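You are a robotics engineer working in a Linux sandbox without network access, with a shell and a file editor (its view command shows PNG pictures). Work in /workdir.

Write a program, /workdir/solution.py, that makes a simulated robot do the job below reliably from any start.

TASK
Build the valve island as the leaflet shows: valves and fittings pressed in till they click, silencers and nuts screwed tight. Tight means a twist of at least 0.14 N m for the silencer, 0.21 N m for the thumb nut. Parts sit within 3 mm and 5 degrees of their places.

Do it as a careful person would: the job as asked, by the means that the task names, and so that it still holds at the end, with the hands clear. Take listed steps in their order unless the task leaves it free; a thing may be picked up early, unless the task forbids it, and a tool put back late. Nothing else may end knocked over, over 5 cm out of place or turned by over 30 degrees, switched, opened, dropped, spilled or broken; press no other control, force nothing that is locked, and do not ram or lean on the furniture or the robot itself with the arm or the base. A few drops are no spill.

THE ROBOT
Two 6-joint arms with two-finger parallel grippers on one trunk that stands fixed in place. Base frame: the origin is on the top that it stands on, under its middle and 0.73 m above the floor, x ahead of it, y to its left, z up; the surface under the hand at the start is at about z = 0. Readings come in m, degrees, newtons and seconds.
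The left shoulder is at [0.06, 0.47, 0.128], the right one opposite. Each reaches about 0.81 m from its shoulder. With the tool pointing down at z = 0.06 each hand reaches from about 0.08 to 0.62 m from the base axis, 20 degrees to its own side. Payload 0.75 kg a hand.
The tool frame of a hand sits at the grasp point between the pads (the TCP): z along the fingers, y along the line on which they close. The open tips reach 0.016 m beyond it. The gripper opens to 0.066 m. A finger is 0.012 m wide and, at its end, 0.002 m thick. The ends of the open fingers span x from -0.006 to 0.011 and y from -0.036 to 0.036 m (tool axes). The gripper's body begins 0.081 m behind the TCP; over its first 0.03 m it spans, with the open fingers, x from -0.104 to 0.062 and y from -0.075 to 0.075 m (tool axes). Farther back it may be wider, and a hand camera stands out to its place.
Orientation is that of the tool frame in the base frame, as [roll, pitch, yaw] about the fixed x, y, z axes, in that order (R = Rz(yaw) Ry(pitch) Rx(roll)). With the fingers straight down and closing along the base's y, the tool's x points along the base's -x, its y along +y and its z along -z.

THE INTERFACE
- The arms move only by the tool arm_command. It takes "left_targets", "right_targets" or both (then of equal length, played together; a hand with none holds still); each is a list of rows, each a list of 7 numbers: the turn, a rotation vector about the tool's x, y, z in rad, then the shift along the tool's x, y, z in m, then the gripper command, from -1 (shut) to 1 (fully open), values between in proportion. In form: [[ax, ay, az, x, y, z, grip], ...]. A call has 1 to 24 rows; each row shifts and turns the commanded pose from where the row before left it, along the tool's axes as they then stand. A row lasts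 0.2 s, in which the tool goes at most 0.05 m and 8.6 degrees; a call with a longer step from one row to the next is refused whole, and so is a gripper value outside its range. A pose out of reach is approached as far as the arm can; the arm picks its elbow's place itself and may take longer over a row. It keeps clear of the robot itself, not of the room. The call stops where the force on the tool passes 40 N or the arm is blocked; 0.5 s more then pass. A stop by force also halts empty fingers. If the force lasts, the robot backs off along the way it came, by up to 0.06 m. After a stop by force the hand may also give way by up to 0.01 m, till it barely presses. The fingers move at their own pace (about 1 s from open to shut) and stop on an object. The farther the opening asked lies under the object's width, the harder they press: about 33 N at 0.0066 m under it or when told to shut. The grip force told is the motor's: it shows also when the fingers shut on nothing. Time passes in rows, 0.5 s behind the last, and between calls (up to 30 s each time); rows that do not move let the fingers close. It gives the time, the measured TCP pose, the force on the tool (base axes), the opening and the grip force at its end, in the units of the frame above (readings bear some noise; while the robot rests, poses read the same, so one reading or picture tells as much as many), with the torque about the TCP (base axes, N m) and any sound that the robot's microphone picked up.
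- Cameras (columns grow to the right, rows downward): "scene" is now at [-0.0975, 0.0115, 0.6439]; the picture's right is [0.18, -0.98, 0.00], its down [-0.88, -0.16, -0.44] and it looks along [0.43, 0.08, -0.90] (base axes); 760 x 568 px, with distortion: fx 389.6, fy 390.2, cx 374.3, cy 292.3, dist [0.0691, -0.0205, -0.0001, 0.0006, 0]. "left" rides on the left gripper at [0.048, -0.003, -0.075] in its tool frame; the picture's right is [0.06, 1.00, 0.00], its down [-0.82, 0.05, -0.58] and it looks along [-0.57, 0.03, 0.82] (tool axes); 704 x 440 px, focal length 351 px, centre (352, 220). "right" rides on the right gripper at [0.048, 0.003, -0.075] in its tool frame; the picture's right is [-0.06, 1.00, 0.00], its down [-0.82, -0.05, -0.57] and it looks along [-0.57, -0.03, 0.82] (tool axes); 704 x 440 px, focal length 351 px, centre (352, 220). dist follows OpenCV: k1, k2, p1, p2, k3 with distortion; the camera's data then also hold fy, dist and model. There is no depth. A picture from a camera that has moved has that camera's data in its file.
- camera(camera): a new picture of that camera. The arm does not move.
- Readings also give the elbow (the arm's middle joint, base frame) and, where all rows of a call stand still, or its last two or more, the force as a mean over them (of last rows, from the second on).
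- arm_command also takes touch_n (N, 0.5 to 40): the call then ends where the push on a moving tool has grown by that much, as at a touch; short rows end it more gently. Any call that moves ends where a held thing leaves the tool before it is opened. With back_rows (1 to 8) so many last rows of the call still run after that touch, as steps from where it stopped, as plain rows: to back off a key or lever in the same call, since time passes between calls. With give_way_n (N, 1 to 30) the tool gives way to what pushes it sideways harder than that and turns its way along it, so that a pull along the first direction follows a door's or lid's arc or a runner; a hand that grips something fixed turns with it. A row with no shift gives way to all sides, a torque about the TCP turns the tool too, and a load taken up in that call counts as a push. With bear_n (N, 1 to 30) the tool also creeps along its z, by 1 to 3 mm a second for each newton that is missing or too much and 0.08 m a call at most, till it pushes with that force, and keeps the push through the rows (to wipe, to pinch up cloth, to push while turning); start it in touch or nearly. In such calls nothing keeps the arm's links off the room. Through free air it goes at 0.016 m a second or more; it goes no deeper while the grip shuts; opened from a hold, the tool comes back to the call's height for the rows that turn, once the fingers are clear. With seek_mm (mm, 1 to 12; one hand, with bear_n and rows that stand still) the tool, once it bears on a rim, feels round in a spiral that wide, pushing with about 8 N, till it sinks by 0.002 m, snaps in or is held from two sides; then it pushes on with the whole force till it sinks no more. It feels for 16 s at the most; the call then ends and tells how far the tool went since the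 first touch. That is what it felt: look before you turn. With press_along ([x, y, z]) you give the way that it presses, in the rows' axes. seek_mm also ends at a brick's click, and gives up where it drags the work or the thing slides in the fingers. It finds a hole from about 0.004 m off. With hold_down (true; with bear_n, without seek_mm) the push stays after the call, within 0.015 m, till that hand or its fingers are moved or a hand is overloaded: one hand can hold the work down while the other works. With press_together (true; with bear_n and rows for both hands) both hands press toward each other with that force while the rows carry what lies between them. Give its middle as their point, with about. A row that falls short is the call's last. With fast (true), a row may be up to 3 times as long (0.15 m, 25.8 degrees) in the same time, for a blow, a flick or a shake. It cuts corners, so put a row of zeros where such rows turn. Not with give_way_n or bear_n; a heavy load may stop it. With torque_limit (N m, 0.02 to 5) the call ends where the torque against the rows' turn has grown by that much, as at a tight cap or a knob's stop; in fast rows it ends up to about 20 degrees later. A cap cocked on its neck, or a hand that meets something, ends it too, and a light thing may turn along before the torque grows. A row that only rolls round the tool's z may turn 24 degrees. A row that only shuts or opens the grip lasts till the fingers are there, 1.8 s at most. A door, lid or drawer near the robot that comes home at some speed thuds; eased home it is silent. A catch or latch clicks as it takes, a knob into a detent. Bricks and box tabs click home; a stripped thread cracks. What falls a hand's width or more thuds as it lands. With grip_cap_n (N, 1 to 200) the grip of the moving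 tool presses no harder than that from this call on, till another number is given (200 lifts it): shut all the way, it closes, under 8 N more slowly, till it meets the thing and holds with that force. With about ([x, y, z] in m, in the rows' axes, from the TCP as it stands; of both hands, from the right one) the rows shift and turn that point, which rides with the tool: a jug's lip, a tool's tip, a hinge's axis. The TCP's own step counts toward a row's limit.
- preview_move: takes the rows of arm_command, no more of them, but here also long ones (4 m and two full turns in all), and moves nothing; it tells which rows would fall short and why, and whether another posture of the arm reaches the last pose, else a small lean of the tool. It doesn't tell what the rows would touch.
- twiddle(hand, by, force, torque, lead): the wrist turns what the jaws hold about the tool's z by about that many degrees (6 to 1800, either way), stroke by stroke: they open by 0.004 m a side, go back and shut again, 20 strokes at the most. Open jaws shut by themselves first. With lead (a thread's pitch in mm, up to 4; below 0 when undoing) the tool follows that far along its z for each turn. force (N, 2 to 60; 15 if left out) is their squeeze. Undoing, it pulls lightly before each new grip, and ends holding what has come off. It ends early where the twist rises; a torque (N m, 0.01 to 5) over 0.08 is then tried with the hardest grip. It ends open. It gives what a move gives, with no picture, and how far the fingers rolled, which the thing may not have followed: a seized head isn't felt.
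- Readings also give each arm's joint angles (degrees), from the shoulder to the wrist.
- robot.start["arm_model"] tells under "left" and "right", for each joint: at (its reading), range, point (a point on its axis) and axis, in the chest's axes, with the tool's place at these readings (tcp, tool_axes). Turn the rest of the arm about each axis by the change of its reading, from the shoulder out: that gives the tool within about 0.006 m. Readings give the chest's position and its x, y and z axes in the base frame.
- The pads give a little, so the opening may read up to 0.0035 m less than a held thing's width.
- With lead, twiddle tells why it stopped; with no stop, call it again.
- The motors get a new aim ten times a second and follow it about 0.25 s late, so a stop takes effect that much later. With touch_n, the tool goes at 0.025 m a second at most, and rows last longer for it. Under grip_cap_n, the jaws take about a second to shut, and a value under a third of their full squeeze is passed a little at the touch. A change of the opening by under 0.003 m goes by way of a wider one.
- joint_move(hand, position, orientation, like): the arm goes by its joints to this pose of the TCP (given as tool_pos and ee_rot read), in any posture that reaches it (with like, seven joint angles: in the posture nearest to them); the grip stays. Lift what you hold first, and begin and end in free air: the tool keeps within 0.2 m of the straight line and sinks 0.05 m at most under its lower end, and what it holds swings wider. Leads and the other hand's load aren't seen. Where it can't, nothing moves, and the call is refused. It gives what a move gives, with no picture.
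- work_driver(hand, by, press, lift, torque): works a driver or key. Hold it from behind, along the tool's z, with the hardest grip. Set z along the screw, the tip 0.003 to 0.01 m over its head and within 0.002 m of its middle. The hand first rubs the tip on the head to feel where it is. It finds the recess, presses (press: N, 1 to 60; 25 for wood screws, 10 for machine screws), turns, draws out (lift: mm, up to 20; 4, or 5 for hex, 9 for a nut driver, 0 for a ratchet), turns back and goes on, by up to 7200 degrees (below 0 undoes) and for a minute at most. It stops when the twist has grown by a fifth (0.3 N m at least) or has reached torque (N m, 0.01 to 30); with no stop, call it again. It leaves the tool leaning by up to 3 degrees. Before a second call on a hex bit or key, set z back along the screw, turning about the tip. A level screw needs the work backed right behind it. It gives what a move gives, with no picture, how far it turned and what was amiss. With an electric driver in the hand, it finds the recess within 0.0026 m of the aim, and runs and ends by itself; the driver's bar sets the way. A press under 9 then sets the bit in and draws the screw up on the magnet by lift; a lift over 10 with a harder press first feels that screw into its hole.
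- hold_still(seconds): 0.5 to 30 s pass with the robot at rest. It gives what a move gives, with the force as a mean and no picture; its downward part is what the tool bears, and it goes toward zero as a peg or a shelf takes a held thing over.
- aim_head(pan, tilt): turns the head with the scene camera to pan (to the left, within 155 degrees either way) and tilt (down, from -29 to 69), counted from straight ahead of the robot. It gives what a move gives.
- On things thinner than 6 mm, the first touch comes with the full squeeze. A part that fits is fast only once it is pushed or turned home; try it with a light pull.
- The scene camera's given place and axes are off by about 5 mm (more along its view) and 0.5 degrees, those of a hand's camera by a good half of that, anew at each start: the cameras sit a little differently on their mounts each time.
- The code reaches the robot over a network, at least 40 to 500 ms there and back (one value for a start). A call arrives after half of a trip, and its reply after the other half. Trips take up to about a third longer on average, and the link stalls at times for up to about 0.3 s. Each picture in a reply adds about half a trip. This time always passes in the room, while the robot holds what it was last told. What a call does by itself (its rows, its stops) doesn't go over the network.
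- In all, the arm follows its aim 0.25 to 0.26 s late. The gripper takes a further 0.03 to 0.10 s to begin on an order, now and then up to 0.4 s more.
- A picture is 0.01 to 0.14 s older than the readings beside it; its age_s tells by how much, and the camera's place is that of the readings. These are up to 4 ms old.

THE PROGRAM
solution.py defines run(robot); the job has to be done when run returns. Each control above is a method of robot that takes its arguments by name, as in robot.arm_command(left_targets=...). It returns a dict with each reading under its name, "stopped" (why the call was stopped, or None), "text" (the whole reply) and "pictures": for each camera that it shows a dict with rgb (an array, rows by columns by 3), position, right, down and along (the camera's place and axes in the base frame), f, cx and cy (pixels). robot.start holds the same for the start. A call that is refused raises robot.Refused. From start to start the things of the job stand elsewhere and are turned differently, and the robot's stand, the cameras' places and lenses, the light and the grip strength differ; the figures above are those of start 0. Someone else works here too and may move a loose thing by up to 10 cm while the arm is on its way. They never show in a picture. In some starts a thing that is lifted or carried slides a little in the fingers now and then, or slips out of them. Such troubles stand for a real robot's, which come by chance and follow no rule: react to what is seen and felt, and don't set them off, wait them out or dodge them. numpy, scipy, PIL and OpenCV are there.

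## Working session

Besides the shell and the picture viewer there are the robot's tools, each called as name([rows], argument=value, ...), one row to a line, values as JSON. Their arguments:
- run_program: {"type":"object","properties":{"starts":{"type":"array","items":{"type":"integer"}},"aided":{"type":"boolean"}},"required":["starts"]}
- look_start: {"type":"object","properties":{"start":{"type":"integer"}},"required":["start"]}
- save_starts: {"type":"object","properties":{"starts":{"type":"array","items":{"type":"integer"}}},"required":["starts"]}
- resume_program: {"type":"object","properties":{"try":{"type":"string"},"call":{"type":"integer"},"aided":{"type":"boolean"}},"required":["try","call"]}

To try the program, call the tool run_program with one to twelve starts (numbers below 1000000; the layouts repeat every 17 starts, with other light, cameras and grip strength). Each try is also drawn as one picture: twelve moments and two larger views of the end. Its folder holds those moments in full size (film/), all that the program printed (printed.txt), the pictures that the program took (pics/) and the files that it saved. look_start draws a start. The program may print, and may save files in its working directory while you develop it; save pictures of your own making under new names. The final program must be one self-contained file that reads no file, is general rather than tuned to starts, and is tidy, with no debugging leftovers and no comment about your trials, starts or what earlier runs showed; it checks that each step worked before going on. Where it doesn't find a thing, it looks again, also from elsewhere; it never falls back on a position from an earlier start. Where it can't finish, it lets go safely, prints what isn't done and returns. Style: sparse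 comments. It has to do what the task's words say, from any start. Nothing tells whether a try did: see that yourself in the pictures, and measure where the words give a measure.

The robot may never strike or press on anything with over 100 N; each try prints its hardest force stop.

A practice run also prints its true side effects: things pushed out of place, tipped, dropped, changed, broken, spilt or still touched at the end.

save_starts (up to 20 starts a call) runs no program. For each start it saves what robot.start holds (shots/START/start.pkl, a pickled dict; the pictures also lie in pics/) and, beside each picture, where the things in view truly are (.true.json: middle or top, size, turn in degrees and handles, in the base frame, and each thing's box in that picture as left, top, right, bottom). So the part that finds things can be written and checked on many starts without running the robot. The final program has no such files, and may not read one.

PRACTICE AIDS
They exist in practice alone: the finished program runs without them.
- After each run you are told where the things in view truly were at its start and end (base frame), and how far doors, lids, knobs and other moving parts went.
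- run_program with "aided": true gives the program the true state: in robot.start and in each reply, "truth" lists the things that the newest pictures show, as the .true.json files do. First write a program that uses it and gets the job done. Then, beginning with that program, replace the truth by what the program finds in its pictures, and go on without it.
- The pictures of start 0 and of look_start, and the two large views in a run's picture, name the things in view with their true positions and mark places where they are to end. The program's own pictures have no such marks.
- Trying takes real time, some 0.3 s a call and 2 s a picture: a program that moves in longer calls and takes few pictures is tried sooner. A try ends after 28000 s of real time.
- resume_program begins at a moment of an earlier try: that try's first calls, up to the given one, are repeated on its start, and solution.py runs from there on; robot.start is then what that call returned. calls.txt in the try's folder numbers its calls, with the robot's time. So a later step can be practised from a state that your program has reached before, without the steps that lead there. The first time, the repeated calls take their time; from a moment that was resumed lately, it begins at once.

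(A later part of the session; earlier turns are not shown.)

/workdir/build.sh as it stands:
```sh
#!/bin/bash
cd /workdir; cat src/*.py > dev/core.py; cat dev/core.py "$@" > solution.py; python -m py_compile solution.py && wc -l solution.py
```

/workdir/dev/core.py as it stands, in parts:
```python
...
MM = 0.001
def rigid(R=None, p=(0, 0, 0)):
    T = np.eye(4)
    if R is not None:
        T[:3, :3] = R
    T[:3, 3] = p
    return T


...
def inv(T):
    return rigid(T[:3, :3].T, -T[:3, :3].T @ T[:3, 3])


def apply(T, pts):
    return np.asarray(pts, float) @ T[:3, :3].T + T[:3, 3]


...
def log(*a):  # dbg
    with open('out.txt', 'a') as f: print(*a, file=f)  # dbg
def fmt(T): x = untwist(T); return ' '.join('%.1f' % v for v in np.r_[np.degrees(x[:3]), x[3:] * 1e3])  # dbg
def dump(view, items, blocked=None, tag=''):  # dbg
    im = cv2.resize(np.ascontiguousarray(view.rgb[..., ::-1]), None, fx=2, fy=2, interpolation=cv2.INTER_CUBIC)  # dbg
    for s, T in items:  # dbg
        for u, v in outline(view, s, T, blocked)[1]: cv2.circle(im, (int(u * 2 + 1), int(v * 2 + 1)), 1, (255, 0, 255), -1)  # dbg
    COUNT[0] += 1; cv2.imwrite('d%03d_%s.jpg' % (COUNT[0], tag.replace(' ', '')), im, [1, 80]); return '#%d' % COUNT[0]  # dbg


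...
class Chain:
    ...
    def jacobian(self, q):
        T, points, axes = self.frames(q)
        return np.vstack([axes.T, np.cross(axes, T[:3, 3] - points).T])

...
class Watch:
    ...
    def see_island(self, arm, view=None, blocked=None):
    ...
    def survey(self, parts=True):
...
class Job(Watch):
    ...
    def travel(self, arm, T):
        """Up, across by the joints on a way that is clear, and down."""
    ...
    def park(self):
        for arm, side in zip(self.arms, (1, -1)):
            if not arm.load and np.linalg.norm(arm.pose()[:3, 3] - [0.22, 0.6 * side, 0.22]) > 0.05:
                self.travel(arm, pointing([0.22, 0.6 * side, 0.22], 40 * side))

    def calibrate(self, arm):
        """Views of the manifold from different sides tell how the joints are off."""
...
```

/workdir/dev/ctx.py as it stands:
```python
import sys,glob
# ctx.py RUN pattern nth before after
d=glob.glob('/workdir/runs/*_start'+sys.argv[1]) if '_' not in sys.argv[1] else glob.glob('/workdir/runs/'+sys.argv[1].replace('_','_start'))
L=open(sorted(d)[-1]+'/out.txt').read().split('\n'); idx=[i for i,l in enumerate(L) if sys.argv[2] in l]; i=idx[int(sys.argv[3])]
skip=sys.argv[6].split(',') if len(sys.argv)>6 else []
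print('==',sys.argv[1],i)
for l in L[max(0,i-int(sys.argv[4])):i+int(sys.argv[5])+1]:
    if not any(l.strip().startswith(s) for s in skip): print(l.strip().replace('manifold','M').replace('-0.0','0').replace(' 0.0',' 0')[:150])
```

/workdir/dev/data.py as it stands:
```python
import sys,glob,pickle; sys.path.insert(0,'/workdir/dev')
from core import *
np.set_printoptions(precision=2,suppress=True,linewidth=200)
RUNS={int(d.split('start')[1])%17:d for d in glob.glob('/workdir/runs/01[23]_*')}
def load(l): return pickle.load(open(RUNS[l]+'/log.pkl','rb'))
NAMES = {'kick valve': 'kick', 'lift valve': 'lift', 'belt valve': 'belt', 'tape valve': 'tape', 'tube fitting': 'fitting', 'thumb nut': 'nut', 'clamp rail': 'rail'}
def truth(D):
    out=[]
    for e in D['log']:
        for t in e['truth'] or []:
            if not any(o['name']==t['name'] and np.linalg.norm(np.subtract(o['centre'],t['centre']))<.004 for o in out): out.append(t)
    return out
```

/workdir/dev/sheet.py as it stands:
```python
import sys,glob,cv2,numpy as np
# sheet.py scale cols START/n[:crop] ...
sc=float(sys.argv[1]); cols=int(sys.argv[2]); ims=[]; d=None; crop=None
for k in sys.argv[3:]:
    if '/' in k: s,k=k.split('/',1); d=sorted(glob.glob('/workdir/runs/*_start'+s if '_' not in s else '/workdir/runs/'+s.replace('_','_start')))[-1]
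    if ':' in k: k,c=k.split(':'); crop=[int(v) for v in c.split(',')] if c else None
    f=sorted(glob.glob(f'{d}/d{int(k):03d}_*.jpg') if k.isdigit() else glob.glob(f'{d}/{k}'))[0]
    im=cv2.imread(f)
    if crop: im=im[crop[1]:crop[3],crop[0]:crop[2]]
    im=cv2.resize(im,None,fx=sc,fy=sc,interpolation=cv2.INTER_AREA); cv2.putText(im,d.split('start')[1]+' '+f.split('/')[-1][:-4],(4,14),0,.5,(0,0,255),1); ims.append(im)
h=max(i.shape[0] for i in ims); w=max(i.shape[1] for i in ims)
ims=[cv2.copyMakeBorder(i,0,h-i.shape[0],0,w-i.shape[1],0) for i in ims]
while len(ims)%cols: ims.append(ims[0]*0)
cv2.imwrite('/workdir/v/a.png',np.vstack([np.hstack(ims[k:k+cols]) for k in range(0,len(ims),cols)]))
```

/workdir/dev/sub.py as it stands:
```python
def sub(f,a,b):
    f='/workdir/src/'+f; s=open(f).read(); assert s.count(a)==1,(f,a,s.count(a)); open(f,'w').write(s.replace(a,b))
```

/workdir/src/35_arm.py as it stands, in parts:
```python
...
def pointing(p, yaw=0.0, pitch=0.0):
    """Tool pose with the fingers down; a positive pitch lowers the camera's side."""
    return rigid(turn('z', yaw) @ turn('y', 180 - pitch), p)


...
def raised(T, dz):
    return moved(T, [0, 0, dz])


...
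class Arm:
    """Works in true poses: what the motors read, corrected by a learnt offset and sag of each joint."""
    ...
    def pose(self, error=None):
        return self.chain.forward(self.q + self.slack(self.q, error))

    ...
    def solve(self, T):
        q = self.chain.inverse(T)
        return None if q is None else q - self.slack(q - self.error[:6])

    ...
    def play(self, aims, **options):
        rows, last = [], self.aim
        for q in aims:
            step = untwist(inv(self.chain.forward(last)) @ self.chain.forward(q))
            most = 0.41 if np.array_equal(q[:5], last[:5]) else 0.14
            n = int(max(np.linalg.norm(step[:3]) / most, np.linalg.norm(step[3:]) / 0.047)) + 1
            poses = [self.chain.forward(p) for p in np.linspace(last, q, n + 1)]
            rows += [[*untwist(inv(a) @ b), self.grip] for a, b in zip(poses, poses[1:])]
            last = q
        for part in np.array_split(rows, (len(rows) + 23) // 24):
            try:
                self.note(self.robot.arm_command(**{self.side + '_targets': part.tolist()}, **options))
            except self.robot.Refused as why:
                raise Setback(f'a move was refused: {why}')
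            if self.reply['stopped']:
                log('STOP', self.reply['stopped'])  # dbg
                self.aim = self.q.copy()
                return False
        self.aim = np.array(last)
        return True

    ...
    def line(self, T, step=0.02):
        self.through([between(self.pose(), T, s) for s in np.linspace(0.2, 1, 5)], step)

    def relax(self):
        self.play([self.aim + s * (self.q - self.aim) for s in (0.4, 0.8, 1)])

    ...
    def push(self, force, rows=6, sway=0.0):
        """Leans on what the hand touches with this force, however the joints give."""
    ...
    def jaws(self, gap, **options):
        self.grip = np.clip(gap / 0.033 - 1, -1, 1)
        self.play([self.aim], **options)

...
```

View /workdir/v/a.png

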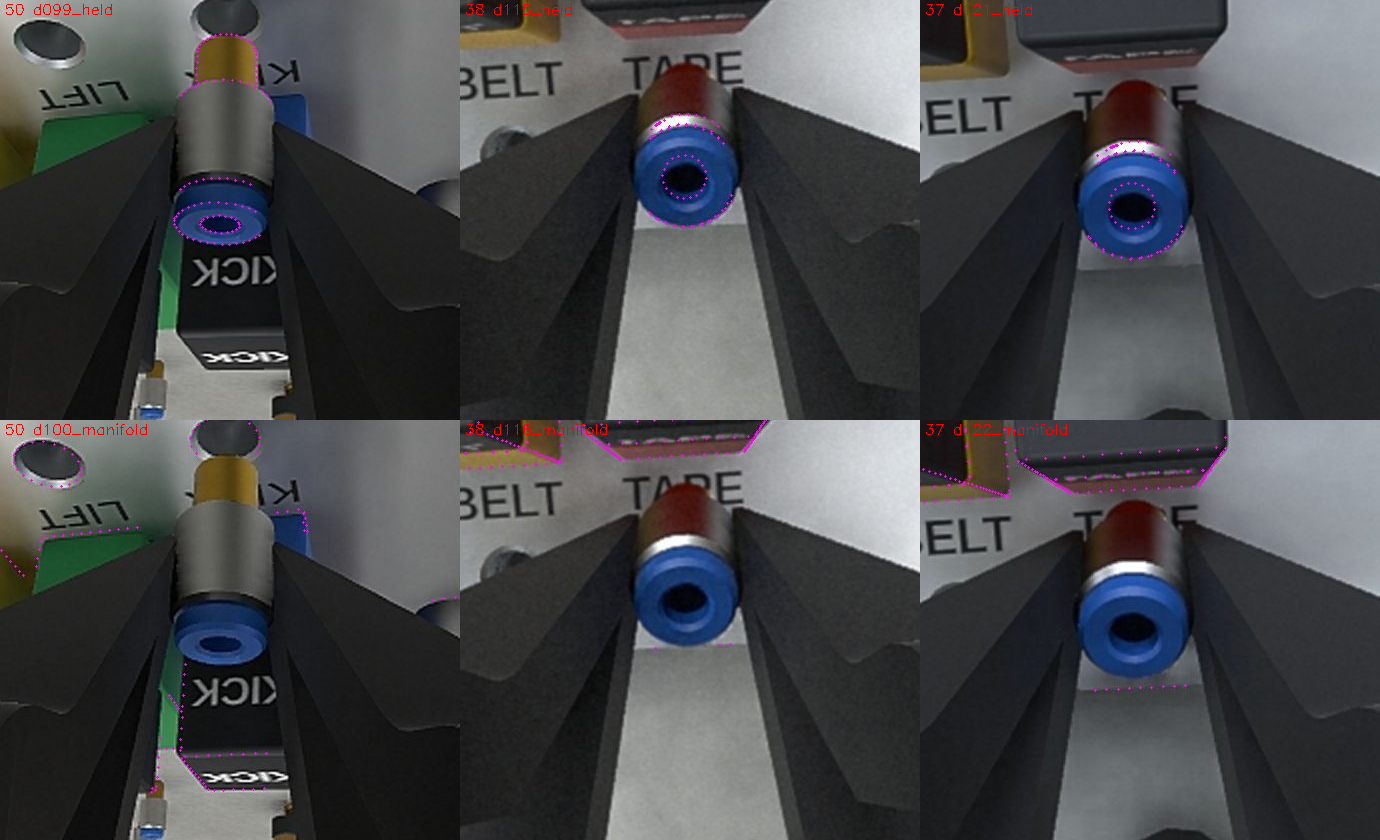

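```bash
cd /workdir; python dev/ctx.py 48 SETBACK 1 5 8; python dev/ctx.py 48 SETBACK 5 6 0; python dev/ctx.py 37 "SETBACK the tape" 0 14 0;  python dev/ctx.py 38 SETBACK 0 12 0 held; python dev/ctx.py 39 SETBACK 0 13 0 held;  python dev/ctx.py 39 SETBACK 2 13 0 held; python dev/ctx.py 42 SETBACK 0 10 0 held;  python dev/ctx.py 42 SETBACK 1 8 0 held; python dev/ctx.py 45 SETBACK 0 14 6; python dev/ctx.py 46 SETBACK 0 6 4
```

```text
== 48 480
see #244 M 0.57 -0.3 0.1 -0.6 -0.1 -1.5 0
stroke 600 7 3 3 6 gap 26.6 drag 03
see #245 M 0.59 -0.1 0 -1.0 0.4 -2.0 0
stroke 900 4 3 7 2 gap 26.6 drag 04
see #246 M 0.16 0 -0.2 0.4 -0.1 -0.3 -0.4
SETBACK the M is not where it was
see #247 M 0.42 -0.1 -0.2 -4.5 0.1 -3.4 -0.2
scan #248 2 of 2
see #249 M 0.22 -0.1 -0.1 -0.3 0.2 -0.7 0.3
SETBACK the M is not where it was
see #250 M 0.49 -0.2 -0.1 -0.3 -0.2 -0.2 -0.1
scan #251 2 of 2
see #252 M 0.23 -0.1 -0.2 0 0.1 -0.3 0.3
SETBACK the M is not where it was
== 48 496
scan #254 2 of 2
see #255 M 0.23 0 -0.1 0 0.1 0.1 0.3
SETBACK the M is not where it was
see #256 M 0.49 -0.2 -0.2 0 -0.2 0 -0.1
scan #257 2 of 2
see #258 M 0.24 0.1 -0.2 -0.1 0.5 0.2 0.5
SETBACK the M is not where it was
== 37 152
held #73 0.59 0.4 1.2 -0.2 1.2 0 -1.9 gap 59.1
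see #74 M 0.60 0.1 0.1 0.2 0 0 0
rel -0.4 1.3 0.2 -2.9 -0.7 17.7
held #75 0.62 0.4 0.1 0 0.2 0 -0.4 gap 59.1
see #76 M 0.62 0.1 0 0.2 0 0 0
rel -0.4 0 -0.4 -0.6 -0.8 18.6
down 0.1 -0.3 -0.4 1.1 -0.1 7.7 [ 4.9 -5.9  3.1]
press 6 0.6 0.4 -0.8 0.8 -0.6 5.6 [-4.4  3.4  0.6] False
press 10 1.4 1.0 -1.2 0.9 -0.4 4.4 [ 2.  -5.3  7.8] False
press 14 2.3 1.7 -1.4 0.7 -0.3 3.4 [  5.4 -11.   11.5] False
press 18 3.4 2.4 -1.5 -0.2 0.4 0.3 [  8.8 -13.7  15.1] False
press 23 4.4 3.3 -1.8 -0.7 0.6 -0.2 [ 5.3 -9.8 19. ] False
see #77 M 0.65 0.1 0.1 0 -0.2 0.3 -0.1
seated #78 0.53 1.4 0 -1.0 0.8 -0.5 0
SETBACK the tape is not home
== 38 83
see #41 M 0.54 -0.2 0 0 -0.1 0.1 0.2
rel 0.1 0.4 0.1 -1.2 -0.4 15.8
down 0 0 -0.2 0.7 -0.7 8.4 [-4.6  5.4  0.9]
feel -0.1 -0.4 0.1 0.5 0 7.8 [0.8 0.1 4. ]
press 6 -0.7 -1.2 0.4 0.7 0 4.1 [ 6.7 -9.8  8. ] False
press 10 -1.2 -2.2 0.7 0.9 -0.2 3.6 [ 5.9 -7.1 11.7] False
press 14 -1.9 -3.3 1.3 1.0 -0.3 3.1 [ 5.9 -7.2 14.7] False
press 18 -3.2 -5.1 1.9 1.5 -1.1 2.2 [ 9.  -8.7 18.2] False
press 23 -3.9 -6.3 2.2 1.6 -1.2 1.7 [ 4.6 -4.2 20.8] False
see #42 M 0.54 0.3 0 0.1 0.2 0.2 -0.5
seated #43 0.75 -1.0 -1.7 0.2 0.2 0.6 2.6
SETBACK the belt is not home
== 39 102
see #49 M 0.55 0.1 -0.1 0.3 0.5 -0.1 -0.3
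rel 0 0.1 -0.1 -0.7 0.6 17.6
down 0.2 0 0.2 -0.7 -0.8 8.7 [ 3.8 -3.1  0.9]
feel 0.4 0 -0.2 -0.4 -0.5 8.6 [ 0.6 -1.3  3.9]
feel 0.4 0.4 -0.7 -0.7 -0.7 7.5 [-2.6  1.6 -1.4]
press 6 0.7 0.9 -1.3 -0.5 -0.6 5.8 [-1.  -0.8  3.2] False
press 10 1.3 1.5 -1.6 -0.6 -0.6 4.7 [ 2.5 -6.5  7.5] False
press 14 1.8 2.4 -1.8 -0.7 -0.6 4.5 [-0.9 -3.1 11.3] False
press 18 2.7 4.0 -2.3 -1.2 -0.5 1.4 [  3.3 -10.2  14.9] False
press 23 3.6 5.1 -2.8 -1.6 -0.3 0.9 [  5.1 -10.7  19.6] False
see #50 M 0.46 0.1 0 -0.3 -1.4 0.2 0.3
seated #51 0.36 1.0 1.0 0 -0.4 0 3.4
SETBACK the belt is not home
== 39 169
rel -0.2 0.4 -0.1 -0.4 -1.6 16.4
see #87 M 0.54 0.1 -0.6 0.1 -0.6 -0.6 -0.3
rel 0.1 0.4 -0.1 0 -0.6 15.6
down 0.2 0 -0.2 0.6 0.1 9.0 [ 4.4 -4.3  1.4]
feel 0.3 -0.1 -0.1 0.8 0.2 7.9 [ 2.4 -3.9  2.4]
press 6 0.9 0.1 -0.3 0.9 0.3 6.1 [  8.6 -10.    7.6] False
press 10 1.7 0.5 -0.4 0.9 0.4 5.8 [  8.1 -12.2   9.2] False
press 14 2.5 1.3 -0.7 0.8 0.5 5.6 [-0.6 -4.6  9.5] False
press 18 3.3 2.4 -0.7 0 0.6 3.1 [  8.6 -15.3  12.8] False
press 23 4.2 3.4 -0.9 -0.3 0.9 2.9 [-0.3 -4.8 16.4] False
see #88 M 0.58 0 0 -0.4 -1.2 -0.4 0.3
seated #89 0.52 0.3 -0.5 0.5 0.4 -0.4 -2.1
SETBACK the tape is not home
== 42 120
down -0.2 0 0 -0.1 -0.3 9.8 [-0.6  2.2  3.3]
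feel -0.1 0 0 -0.1 0.3 8.5 [ 1.5 -0.8  3.8]
feel 0.2 0.3 0.1 -0.4 0.4 5.6 [-0.3  1.6  4.5]
press 6 0.8 0.7 0 -0.3 0.7 3.5 [-2.3  0.3  7.9] False
press 10 1.7 1.1 -0.1 -0.1 0.6 1.8 [-0.5 -1.  10.5] False
press 14 2.0 1.3 -0.1 -0.2 0.6 1.6 [ 3.7 -8.8 17.7] False
press 18 2.9 2.1 0 -1.3 1.3 0.5 [ 1.8 -5.2 19.8] False
press 23 3.5 2.4 0 -1.6 1.4 0.2 [-0.5 -3.9 22.2] False
see #62 M 0.57 0 0.1 0 -0.8 -0.1 -0.3
seated #63 0.60 1.0 -0.5 0.3 -0.2 -0.2 0.6
SETBACK the tape is not home
== 42 135
see #68 M 0.70 0.6 -0.5 0.1 3.5 4.1 -0.2
cal [ 2.49  0.39 -0.49 -4.44 -0.94  0.21  09  0.16  1.39]
see #69 M 0.61 -0.1 0.1 0 0.3 -1.3 1.5
seated #70 0.68 1.8 -0.2 0.2 0.5 0.1 -1.1
see #71 M 0.62 0 0.1 0 0.1 -0.2 0.2
STOP stopped in row 5 (right hand): the force on the tool passed its limit at 41 N (the readings are from after the stop); the commanded pose is now t
see #72 M 0.57 0 0 0 0 -0.2 0
STOP stopped in row 4 (right hand): the force on the tool passed its limit at 48 N (the readings are from after the stop); the commanded pose is now t
SETBACK the arm was stopped: stopped in row 4 (right hand): the force on the tool passed its limit at 48 N (the readings are from after the stop); the
== 45 122
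DONE kick (-48, 14.2, 13) real 334 sim 329.7
see #54 M 0.74 -0.3 0 -0.1 0.5 -0.9 -0.7
scan #55 12 of 12
plan 4.2 belt left (60, 0, 0) None
see #56 M 0.65 1.2 -2.1 -2.6 13.8 0.2 -3.9
cal [-0.51 -0.75  0.58 -1.3  -0.36 -3.08 -0.22  0.2   08]
see #57 M 0.66 0.2 0 -0.1 -1.7 -0.8 1.0
cal [-0.35 -0.82  0.92 -1.28 -0.68 -2.96 -0.23  0.15  0.58]
see #58 M 0.67 -0.2 -0.1 0.1 2.3 -0.2 0.2
cal [-0.53 -0.84  1.01 -1.32 -0.65 -3.06 -0.25  0.14  07]
see #59 belt 0.81 0.2 0.3 -1.4 1.6 -9.5 0.4
overlap 0.94
see #60 belt 0.14 0.2 0 -0.1 -0.2 0 -0.8
scan #61 3 of 12
SETBACK the belt is not as it was seen
see #62 M 0.74 -0.3 0 0 0.1 -0.2 -0.6
scan #63 12 of 12 belt lies
plan 25.9 belt left (60, 90, 0.5) None
see #64 belt 0.74 -0.1 -0.2 -0.1 -1.3 -8.8 3.4
overlap 0.98
see #65 belt 0.67 -0.2 -0.4 0.1 -0.5 0.5 -0.1
== 46 293
scan #147 6 of 6
plan 4.3 silencer right (24, 0, 0.5) (112, -26, 15)
see #148 silencer 0.78 -0.1 0 0 3.5 0.1 0.7
overlap 0.98
see #149 silencer 0.76 -0.1 0.1 0 0.2 -0.2 0
miss 0.1 0.2 -0.1 0.2 0.2 28.2
SETBACK there is no room for the fingers beside the silencer
see #150 M 0.70 0 0.1 0 -0.1 0 -0.1
scan #151 6 of 6
plan inf silencer None None None
scan #152 2 of 6
```

```bash
cd /workdir; python dev/sheet.py 0.5 3 42/70:200,100,1200,800 42/72 45/59 46/151:400,250,1400,950 37/$(grep -o "scan #[0-9]* . of" runs/015_start37/out.txt | tail -8 | head -1 | tr -dc '0-9 ' | awk '{print $1}') 45/$(grep -o "see #[0-9]* belt" runs/015_start45/out.txt | tail -1 | tr -dc '0-9'):200,100,1200,800; python dev/ctx.py 45 SETBACK 0 -3 52 held,miss,scan | cut -c1-100;  python dev/ctx.py 37 "left the tool" 0 5 8
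```

```text
== 45 122
plan 25.9 belt left (60, 90, 0.5) None
see #64 belt 0.74 -0.1 -0.2 -0.1 -1.3 -8.8 3.4
overlap 0.98
see #65 belt 0.67 -0.2 -0.4 0.1 -0.5 0.5 -0.1
see #66 belt 0.65 -0.1 -0.4 -0.1 -0.5 0.5 -0.1
set down 23.5 87.8 -23.5 100.0 120.0 10.8
table -0.1 0.4 0.3 2.8 1.2 -2.1 [-0.5  2.2  2.7]
table -0.1 0.4 0.3 2.9 1.2 -2.0 [-0.3  0.9  6.2]
see #69 M 0.74 -0.2 0 0 0.2 -0.1 -0.5
plan 7.0 belt right (60, 50, 0.5) None
see #71 belt 0.73 -0.6 0.1 0.1 -0.3 -4.9 -0.6
overlap 0.98
see #72 belt 0.67 0.1 0.2 0 -0.4 -0.4 1.1
see #73 belt 0.64 0.1 0.3 0 -0.6 0.2 0.7
see #74 belt 0.63 0 0.3 0 -0.1 -0.3 0.1
set down 0 0 90.0 440.0 -440.0 0
table 0 -0.2 -0.2 1.0 -0.7 0.3 [ 3.1 -0.3 10.1]
see #77 M 0.74 -0.2 0 0 0.2 -0.1 -0.4
plan 1.6 belt right (60, 0, 0) (16, 14.2, 13)
see #79 belt 0.73 0.7 0.2 1.9 1.4 -10.4 -2.8
overlap 0.93
see #80 belt 0.16 0 0 0 -0.5 0.3 0.2
SETBACK the belt is not as it was seen
see #82 M 0.74 -0.2 0 0 0.1 -0.1 -0.4
plan 1.6 belt right (60, 0, 0) (16, 14.2, 13)
see #84 belt 0.22 0.1 0.3 6.3 -1.9 4.2 0
SETBACK the belt is not as it was seen
see #86 M 0.74 -0.1 0 0 0.1 -0.1 -0.4
plan 1.7 belt right (60, 0, 0) (16, 14.2, 13)
see #88 belt 0.20 0.5 0.2 2.1 4.5 -0.1 -3.1
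SETBACK the belt is not as it was seen
see #90 M 0.74 -0.1 0 0 0.1 -0.1 -0.4
plan inf None None None None
== 37 561
overlap 0.98
see #299 silencer 0.72 -0.1 -0.1 0 0.6 -0.4 1.0
miss -0.1 0.1 -0.2 -18.8 -5.7 20.0
see #300 silencer 0.67 0.1 -0.1 0.1 0.1 0.1 0.6
miss -0.2 0.2 0.6 -0.1 0.8 0.1
STOP stopped in row 6 (left hand): the held thing left the tool; the commanded pose is now the measured one
SETBACK the arm was stopped: stopped in row 6 (left hand): the held thing left the tool; the commanded pose is now the measured one
see #301 M 0.73 0 0 0.1 0 0 0
scan #302 6 of 6 silencer lies
plan inf silencer None None None
scan #303 1 of 6
scan #304 4 of 6 silencer lies
scan #305 2 of 6 silencer lies
scan #306 1 of 6
```

View /workdir/v/a.png

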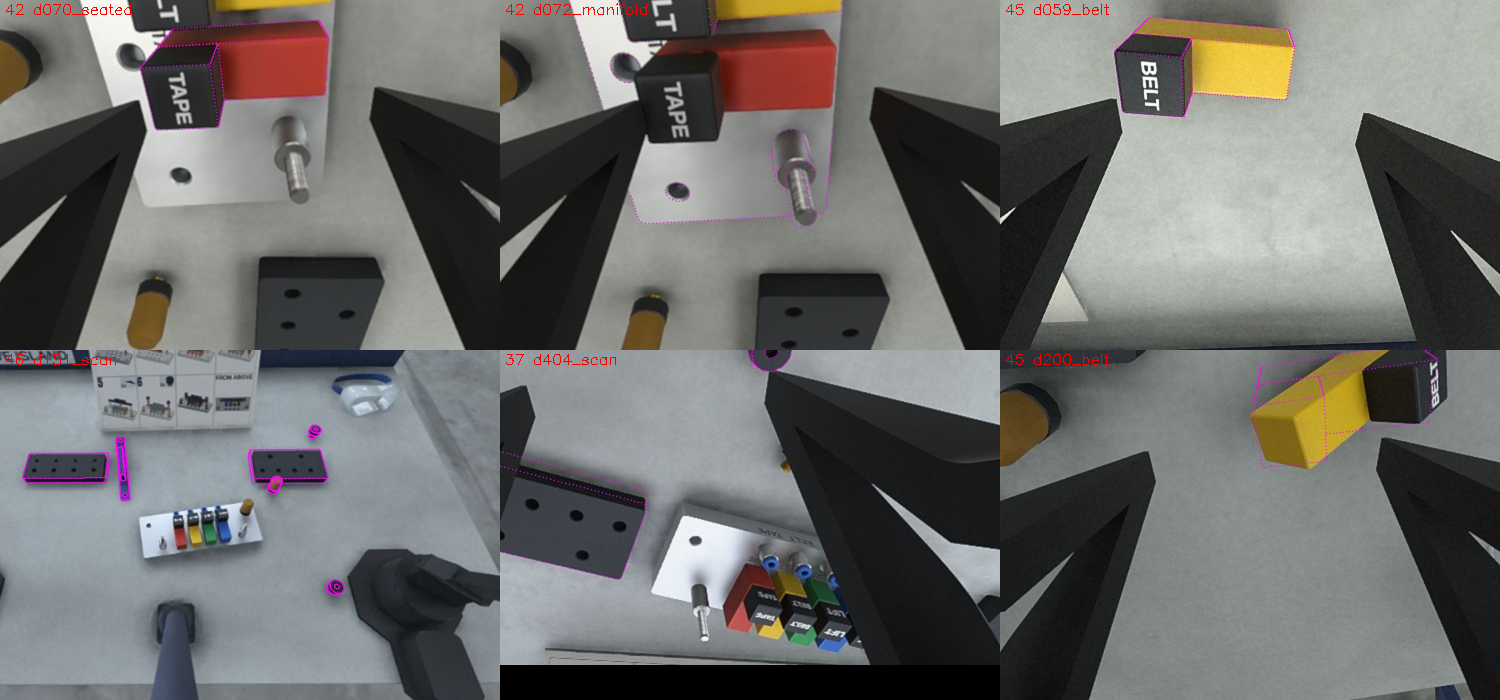

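```bash
cd /workdir; python dev/ctx.py 38 "SETBACK the fitting is not in" 0 -1 400 held,miss,see,rel,overlap,press,feel,down,give | head -42 | cut -c1-90; python dev/ctx.py 50 "not in its seat" 0 -1 150 held,miss,see,rel,overlap,press,feel,down,give,"scan #" | head -24 | cut -c1-90; python dev/ctx.py 39 "DONE rail" 0 14 50 held,miss,see,overlap | cut -c1-110
```

```text
== 38 236
scan #124 11 of 11 fitting lies
plan 1.6 fitting right (15, 0, 0) (48, -36, 13)
seated #142 0.64 -0.4 0 0 0 -0.3 -0.6
DONE fitting (48, -36, 13) real 809 sim 790.4
scan #144 10 of 10
plan 1.9 fitting right (15, 0, 0) (16, -36, 13)
seated #157 0.58 -0.5 -0.5 0 -0.2 -0.3 -1.9
DONE fitting (16, -36, 13) real 891 sim 862.0
scan #159 9 of 9 fitting lies
plan 3.7 fitting right (15, 10, 0) (-16, -36, 13)
seated #171 0.28 0.6 0.7 0 0.4 -0.3 8.3
SETBACK the fitting is not home
scan #173 8 of 8 fitting lies
seated #175 0.52 0.6 1.7 0 0.4 -0.5 10.4
seated #179 0.60 2.0 0.1 0 0.1 -0.7 4.2
SETBACK the fitting is not home
scan #181 8 of 8 fitting lies
seated #183 0.67 1.8 0 0 0.1 -0.3 5.0
seated #187 0.68 1.3 -0.9 0 0 -0.5 1.1
DONE fitting (-16, -36, 13) real 1101 sim 1058.8
scan #189 8 of 8
plan inf fitting None None None
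scan #190 2 of 8 fitting lies
scan #191 5 of 8 silencer lies fitting lies
scan #192 4 of 8 nut lies fitting lies
scan #193 4 of 8 silencer lies
scan #194 4 of 8 fitting lies
scan #195 4 of 8 fitting lies
SETBACK no fitting can be taken
scan #197 8 of 8
plan inf fitting None None None
scan #198 2 of 8
scan #199 5 of 8 silencer lies fitting lies
scan #200 4 of 8 nut lies fitting lies
scan #201 4 of 8 silencer lies fitting lies
scan #202 4 of 8 fitting lies
scan #203 4 of 8 fitting lies
SETBACK no fitting can be taken
scan #205 8 of 8 fitting lies
plan 25.6 fitting left (15, 90, 0) None
set down 0 90.0 0 380.0 440.0 7.5
== 50 206
plan 4.2 fitting right (15, 0, 0) None
cal [-0.9  -1.2   1.88  1.92 -0.81  02 -0.37  0.68 02]
cal [-0.97 -1.13  2.18  1.86 -1.16  03 -0.3   0.5   0.64]
cal [-0.83 -1.23  2.14  1.74 -0.6   0.11 -0.23  0.27 -0.67]
set down 0 0 30.0 120.0 0 0
table 0.1 0 0 -0.2 0 1.8 [-0.6 -1.1  9.9]
plan 1.6 fitting left (15, 0, 0) (-48, -36, 13)
seated #130 0.65 0.5 -0.6 0 -0.2 -0.3 0.1
DONE fitting (-48, -36, 13) real 733 sim 709.0
plan 3.8 fitting left (15, 0, 0.5) (16, -36, 13)
SETBACK the fitting is not as it was seen
plan 4.3 fitting right (15, 0, 0) None
set down 0 0 30.0 120.0 0 0
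table 0.1 -0.2 -0.2 0.4 0 3.1 [ 0.1 -0.1 14. ]
plan 1.7 fitting left (15, 0, 0) (16, -36, 13)
seated #159 0.64 0.7 -0.1 0 -0.1 -0.4 1.3
DONE fitting (16, -36, 13) real 913 sim 871.0
plan 4.7 fitting right (15, 0, 0) None
set down 0 0 60.0 120.0 0 0
table 0.1 -0.6 -0.2 1.6 -0.4 4.9 [ 1.  -2.  12.3]
plan 1.7 fitting left (15, 0, 0) (-16, -36, 13)
seated #180 0.59 -0.6 -0.4 0 -0.2 0.2 -1.4
DONE fitting (-16, -36, 13) real 1035 sim 992.5
== 39 531
rel 0 0.4 -0.2 0.1 -1.5 31.0
rel 0 0.3 0.1 -0.5 -0.5 30.0
down 0.2 -0.2 0.1 -0.1 1.5 24.3 [ 3.2 -4.1  1.7]
feel 0.2 -0.1 -0.1 -0.3 0.9 22.3 [ 5.6 -5.   2.5]
lower 0.6 -0.1 -0.1 -0.1 1.3 16.4 [ 3.5 -1.8  0.5]
lower 0.4 -0.2 -0.1 0.1 1.1 10.2 [ 2.7 -2.5  2.5]
lower 0.1 -0.3 0.1 0.2 1.3 3.3 [-2.   3.3  0.4]
lower 0.1 0.2 0.4 -0.2 1.2 -0.1 [ 5.7 -5.2  6.4]
rests 0.2 0.3 0.5 -0.1 1.1 0 [-1.3  1.4  4. ]
seated #280 0.70 -1.2 0.6 0 -0.3 -0.1 -1.4
DONE rail (0, 30, 50) real 2073 sim 1919.9
scan #282 4 of 4
plan 3.0 nut right (28, 10, 0) (88, 30, 55.5)
give 2.2 (88, 30, 55.5) slant 9
rel 0.3 0.1 0.1 2.4 0.9 67.1
rel 0.2 0.2 0.3 1.1 1.0 38.0
rel 0.2 0 -0.1 0.5 0.6 25.1
down 0.1 -0.2 -0.1 0.5 0.2 17.9 [8.2 8.2 0.8]
feel 0.1 -0.2 -0.2 0.4 -0.1 15.1 [-1.3 -1.8  0. ]
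lower 0 -0.4 -0.3 0.8 -0.5 5.4 [8.9 7.7 4.3]
rests 0 -0.4 -0.3 0.8 -0.5 5.4 [5.7 4.8 3. ]
stroke 150 -3 6 gap 26.4 drag 06
SETBACK the M is not where it was
scan #296 3 of 3
seated #298 0.62 0 -0.4 0 0 0.1 5.1
stroke 450 5 6 -1 1 gap 25.8 drag 06
seated #302 0.66 0.2 0.3 0 0.6 0 4.9
SETBACK the nut is not home
scan #304 3 of 3
seated #306 0.62 -0.4 -0.2 0 0.2 0 4.2
stroke 750 8 4 5 5 gap 25.6 drag 06
stroke 1050 4 3 6 3 gap 25.8 drag 06
SETBACK the M is not where it was
```

```bash
cd /workdir/dev; python - <<'EOF'
from sub import sub
sub('35_arm.py','''            if self.reply['stopped']:
''','''            with open('calls.pkl', 'ab') as f: pickle.dump((self.side, q0, self.aim.copy(), np.array(aims), self.q.copy(), self.force, self.reply[self.side + '_torque'], self.reply['stopped'], len(rows), self.grip, traceback.extract_stack()[-2].name), f)  # dbg
            if self.reply['stopped']:
''')
sub('35_arm.py','''        rows, last = [], self.aim
''','''        rows, last = [], self.aim
        q0 = self.q.copy()  # dbg
''')
EOF
cat > e2.py <<'EOF'


def run(robot):
    j = Job(robot); j.park(); j.survey(False)
    arm = j.arms[0]; j.calibrate(arm); arm.jaws(0)
    for yaw, pitch in ((-45, 0), (-45, 20), (45, 20), (45, -20)):
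        T = pointing(apply(j.island.T, [-.07, -.02, .024]), yaw, pitch) @ rigid(None, [0, 0, -.016])
        j.travel(arm, raised(T, .04)); j.see_island(arm); arm.line(raised(T, .003), .005)
        for k in range(3): arm.push([0, 0, -3])
        P = arm.pose(); a0 = arm.aim.copy()
        log('pose', yaw, pitch, np.degrees(arm.q))
        for d in (2, 4, 6, 8, 4, 0):
            arm.play(np.linspace(arm.aim, a0 + arm.solve(raised(P, -d * MM)) - arm.solve(P), 4)[1:].tolist() + [a0 + arm.solve(raised(P, -d * MM)) - arm.solve(P)] * 3)
            log(' d', d, fmt(inv(rigid(None, P[:3, 3])) @ arm.pose() @ inv(rigid(P[:3, :3]))), arm.force, arm.reply['left_torque'])
        for f in (6, 10, 14, 18):
            arm.push([0, 0, -f]); log(' f', f, fmt(inv(rigid(None, P[:3, 3])) @ arm.pose() @ inv(rigid(P[:3, :3]))), arm.force, arm.reply['left_torque'])
        M = j.see_island(arm)
        arm.relax(); j.see_island(arm)
EOF
cd ..; ./build.sh dev/e2.py
```

```text
1681 solution.py
```

run_program(starts=[49], aided=true)

```text
start 49: the program ran to its end; ended at 172 s after 95 calls; force stops 0; side effects: none; picture: runs/016_start49/film.png
truly, at the start (base frame, m): manifold middle [0.323, 0.105, 0.038], turned -95.0 degrees; clamp rail middle [0.036, 0.257, 0.015], turned -8.0 degrees; kick valve middle [0.221, 0.181, 0.03], turned -178.0 degrees; lift valve middle [0.203, 0.402, 0.03], turned -41.0 degrees; belt valve middle [0.458, 0.197, 0.03], turned 124.0 degrees; tape valve middle [0.437, 0.096, 0.03], turned 117.0 degrees; tube fitting middle [0.466, -0.294, 0.016], turned 64.0 degrees; tube fitting middle [0.193, 0.093, 0.016], turned 150.0 degrees; tube fitting middle [0.266, -0.145, 0.016], turned -15.0 degrees; tube fitting middle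 [0.34, -0.309, 0.016], turned 108.0 degrees; silencer middle [0.308, -0.147, 0.026], turned -46.0 degrees; silencer middle [0.462, -0.118, 0.026], turned 107.0 degrees; thumb nut middle [0.206, -0.053, 0.014], turned 13.0 degrees; thumb nut middle [0.534, -0.129, 0.014], turned -29.0 degrees; fittings rack middle [0.39, -0.19, 0.01], turned -90.0 degrees; leaflet middle [0.62, 0.154, 0.133], turned -91.0 degrees
truly, at the end (base frame, m): manifold middle [0.323, 0.105, 0.038], turned -95.0 degrees; clamp rail middle [0.036, 0.257, 0.015], turned -8.0 degrees; kick valve middle [0.221, 0.181, 0.03], turned -178.0 degrees; lift valve middle [0.203, 0.402, 0.03], turned -41.0 degrees; belt valve middle [0.458, 0.197, 0.03], turned 124.0 degrees; tape valve middle [0.437, 0.096, 0.03], turned 117.0 degrees; tube fitting middle [0.466, -0.294, 0.016], turned 64.0 degrees; tube fitting middle [0.193, 0.093, 0.016], turned 150.0 degrees; tube fitting middle [0.266, -0.145, 0.016], turned -15.0 degrees; tube fitting middle [0.34, -0.309, 0.016], turned 108.0 degrees; silencer middle [0.308, -0.147, 0.026], turned -46.0 degrees; silencer middle [0.462, -0.118, 0.026], turned 107.0 degrees; thumb nut middle [0.206, -0.053, 0.014], turned 13.0 degrees; thumb nut middle [0.534, -0.129, 0.014], turned -29.0 degrees; valve rack middle [0.39, 0.38, 0.01], turned -90.0 degrees; leaflet middle [0.62, 0.154, 0.133], turned -91.0 degrees
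```

```bash
cd /workdir; cat > dev/calls.py <<'EOF'
from data import *
def calls(d):
    out=[]
    with open(d+'/calls.pkl','rb') as f:
        while True:
            try: out.append(pickle.load(f))
            except EOFError: return out
class R: pass
r=R(); r.start=load(0)['start']; ARMS={h:Arm(r,h) for h in('left','right')}
if __name__=='__main__':
    C=calls(sorted(glob.glob('/workdir/runs/*_start'+sys.argv[1]))[-1]); X=[];Y=[]
    for side,q0,a0,aims,q,F,M,st,n,g,who in C:
        if who not in('run','push'): continue
        J=ARMS[side].chain.jacobian(q); tau=-J.T@np.r_[M,F]; X.append(np.degrees(aims[-1]-q)); Y.append(tau)
    X=np.array(X);Y=np.array(Y)
    for j in range(6):
        k=np.polyfit(np.radians(X[:,j]),Y[:,j],1); print(j,k,np.corrcoef(X[:,j],Y[:,j])[0,1].round(2),'range',X[:,j].min().round(2),X[:,j].max().round(2))
    for x,y in list(zip(X,Y))[13:52:2]: print(x[1:5],y[1:5])
EOF
grep -v cal runs/016_start49/out.txt | cut -c1-110 | tail -44; python dev/calls.py 49
```

```text
  see #6 manifold 0.63 0.3 -0.1 0.1 -0.3 0.6 -0.7
  see #7 manifold 0.64 0.2 -0.0 0.0 -0.2 0.3 -0.2
  see #8 manifold 0.58 0.1 0.2 -0.1 -0.6 -0.9 0.2
pose -45 20 [-51.81   4.37 125.76   6.29  29.   -10.28]
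 d 2 -0.0 -0.0 0.0 -0.0 0.1 -0.0 [-1.5  1.1  9.8] [0.04, 0.03, 0.03]
 d 4 -0.0 -0.0 0.0 -0.0 0.1 -0.0 [-3.1  1.8 15. ] [0.17, 0.16, 0.05]
 d 6 0.1 -0.1 0.0 0.0 0.1 -0.1 [-4.6  5.3 22.1] [0.31, 0.27, -0.01]
 d 8 0.0 -0.1 0.0 0.1 0.1 -0.1 [-8.7  8.6 26.3] [0.36, 0.35, 0.03]
 d 4 0.0 -0.1 0.0 0.0 0.1 -0.0 [-3.7  3.8 15. ] [0.08, 0.06, 0.04]
 d 0 0.1 0.1 -0.0 -0.1 0.2 0.0 [-1.2 -0.3  5.6] [-0.1, -0.07, 0.06]
 f 6 0.1 0.2 0.1 -0.2 0.3 0.0 [ 0.5 -0.6  8.9] [-0.05, -0.07, 0.02]
 f 10 0.1 0.3 0.1 -0.5 0.3 -0.1 [ 3.6 -3.5 13.3] [0.1, 0.04, -0.06]
 f 14 0.0 0.6 0.5 -0.6 0.5 0.0 [ 4.3 -3.2 13.6] [-0.15, -0.04, 0.07]
 f 18 0.2 1.3 1.0 -1.2 1.0 -0.2 [ 3.6 -4.3 15.4] [-0.24, -0.17, 0.06]
  see #9 manifold 0.58 0.1 -0.0 0.0 0.2 -0.5 0.4
  see #10 manifold 0.60 0.1 0.0 0.0 -0.3 -0.2 0.2
  see #11 manifold 0.74 -0.0 -0.0 0.0 -1.7 0.0 0.2
pose 45 20 [ -61.34   17.51  106.3    23.01   62.58 -117.8 ]
 d 2 -0.1 0.1 0.0 -0.0 -0.0 0.0 [ 0.7 -0.6 11.7] [0.11, 0.06, -0.04]
 d 4 -0.1 0.0 0.1 0.0 -0.0 -0.0 [-1.1  1.4 17.4] [0.18, 0.1, -0.09]
 d 6 -0.2 -0.1 0.1 0.0 0.0 -0.1 [-1.2  3.2 19.1] [0.14, 0.17, -0.06]
 d 8 -0.2 -0.1 0.3 0.0 -0.0 -0.1 [-3.2  3.8 22.3] [0.19, 0.22, -0.02]
 d 4 -0.3 -0.1 0.3 0.0 0.0 -0.0 [-1.7  4.  15. ] [0.03, 0.07, -0.07]
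 d 0 -0.2 -0.1 0.3 0.0 -0.0 -0.0 [1.3 1.1 9.2] [-0.02, -0.02, -0.08]
 f 6 -0.6 0.6 1.2 0.1 0.1 -0.0 [ 1.8  1.3 13.1] [0.06, -0.04, 0.01]
 f 10 -1.3 1.4 2.6 0.3 0.4 -0.6 [ 3.8  3.2 14.5] [-0.03, -0.15, -0.12]
 f 14 -2.6 2.6 4.9 0.5 0.7 -0.6 [ 5.6  1.9 21.1] [0.01, -0.12, -0.02]
 f 18 -4.1 4.1 7.2 0.7 1.4 -0.8 [ 4.2  3.1 27.8] [0.08, -0.03, -0.07]
  see #12 manifold 0.50 -0.0 -0.2 -0.1 -0.4 0.2 0.1
  see #13 manifold 0.53 0.0 -0.2 -0.0 -0.5 -0.0 0.5
  see #14 manifold 0.70 -0.3 -0.1 0.1 0.4 -0.1 -0.1
pose 45 -20 [-39.74  15.83 109.45 -21.37  58.17 -71.99]
 d 2 0.1 0.1 -0.0 -0.0 -0.0 0.0 [-1.5  0.8  9.2] [-0.02, 0.01, 0.07]
 d 4 0.1 0.1 -0.0 -0.0 -0.0 -0.1 [-0.4  0.3 14.1] [0.07, 0.14, -0.03]
 d 6 -0.0 -0.0 -0.1 0.0 -0.0 -0.1 [-0.4  1.7 18.3] [0.11, 0.17, 0.02]
 d 8 -0.1 0.1 -0.2 0.0 0.1 -0.1 [-2.3  4.1 20.3] [0.09, 0.21, 0.05]
 d 4 -0.1 0.1 -0.2 0.1 0.1 -0.1 [-3.7  4.2 14. ] [-0.07, 0.01, 0.04]
 d 0 -0.1 0.1 -0.2 0.0 0.1 0.0 [-0.8 -0.2  5.5] [-0.15, -0.06, 0.06]
 f 6 0.3 -0.2 -0.8 -0.0 0.5 0.2 [-1.  -1.6  8.6] [-0.14, -0.02, 0.17]
 f 10 0.9 -1.0 -2.2 -0.3 0.3 0.2 [ 0.3 -3.3 15. ] [-0.16, 0.19, 0.0]
 f 14 1.7 -2.1 -3.7 -0.6 0.4 0.2 [-0.5 -4.9 16. ] [-0.22, 0.19, 0.12]
 f 18 2.6 -3.5 -5.7 -0.9 0.1 0.2 [-0.3 -6.7 20.2] [-0.18, 0.24, 0.16]
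  see #15 manifold 0.59 -0.1 -0.2 -0.0 -0.4 0.1 -0.1
  see #16 manifold 0.62 -0.1 -0.2 -0.0 -0.0 -0.0 0.1
0 [108.77   0.01] 0.9 range -1.18 0.92
1 [254.7   -0.57] 0.92 range 0.68 2.25
2 [204.93  -0.25] 0.82 range 0.31 2.13
3 [49.45 -0.03] 0.98 range -2.47 2.47
4 [68.14  0.13] 0.91 range -1.5 1.51
5 [1.09 0.02] 0.05 range -0.43 0.4
[ 0.85  0.63 -0.06  0.57] [ 2.29  2.51 -0.03  0.89]
[0.8  0.72 0.1  0.44] [ 2.84  2.11 -0.1   0.52]
[ 1.36  0.98  0.22 -0.37] [5.23 3.02 0.08 0.23]
[ 1.91  1.18  0.05 -1.05] [ 8.55  2.81  0.07 -0.86]
[0.8  0.75 0.15 0.31] [2.22 1.61 0.11 0.44]
[ 1.37  1.28 -0.28  1.13] [ 5.41  5.78 -0.26  1.74]
[ 1.92  2.13 -0.08  1.38] [ 6.65  7.02 -0.1   2.38]
[ 0.81  0.74 -0.68 -0.18] [ 4.75  2.1  -0.83 -0.87]
[ 1.03  0.79 -0.85 -0.47] [ 4.42  2.93 -0.78 -0.27]
[ 1.51  0.92 -0.81 -0.94] [ 6.8   3.09 -1.01 -1.36]
[ 1.32  0.78 -0.89 -0.61] [ 5.3   1.94 -0.76 -1.29]
[ 0.99  1.12 -1.1  -0.5 ] [ 4.95  2.96 -1.13 -0.53]
[ 1.82  1.57 -2.1  -0.6 ] [ 8.25  5.49 -2.11 -0.39]
[ 0.68  0.6   0.75 -0.15] [ 2.53  1.43  0.68 -0.22]
[ 0.78  0.7   0.88 -0.15] [ 1.76  0.68  0.51 -0.32]
[ 1.15  1.03  0.68 -0.89] [ 5.14  3.04  0.71 -0.51]
[ 1.61  1.22  0.64 -1.5 ] [ 7.07  3.04  0.69 -1.37]
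[ 0.74  0.74  0.97 -0.25] [ 2.18  1.28  0.46 -0.09]
[ 1.4   1.34  1.53 -0.4 ] [5.86 4.42 1.35 0.05]
[ 2.17  1.77  2.47 -0.35] [8.02 6.39 2.08 0.38]
```

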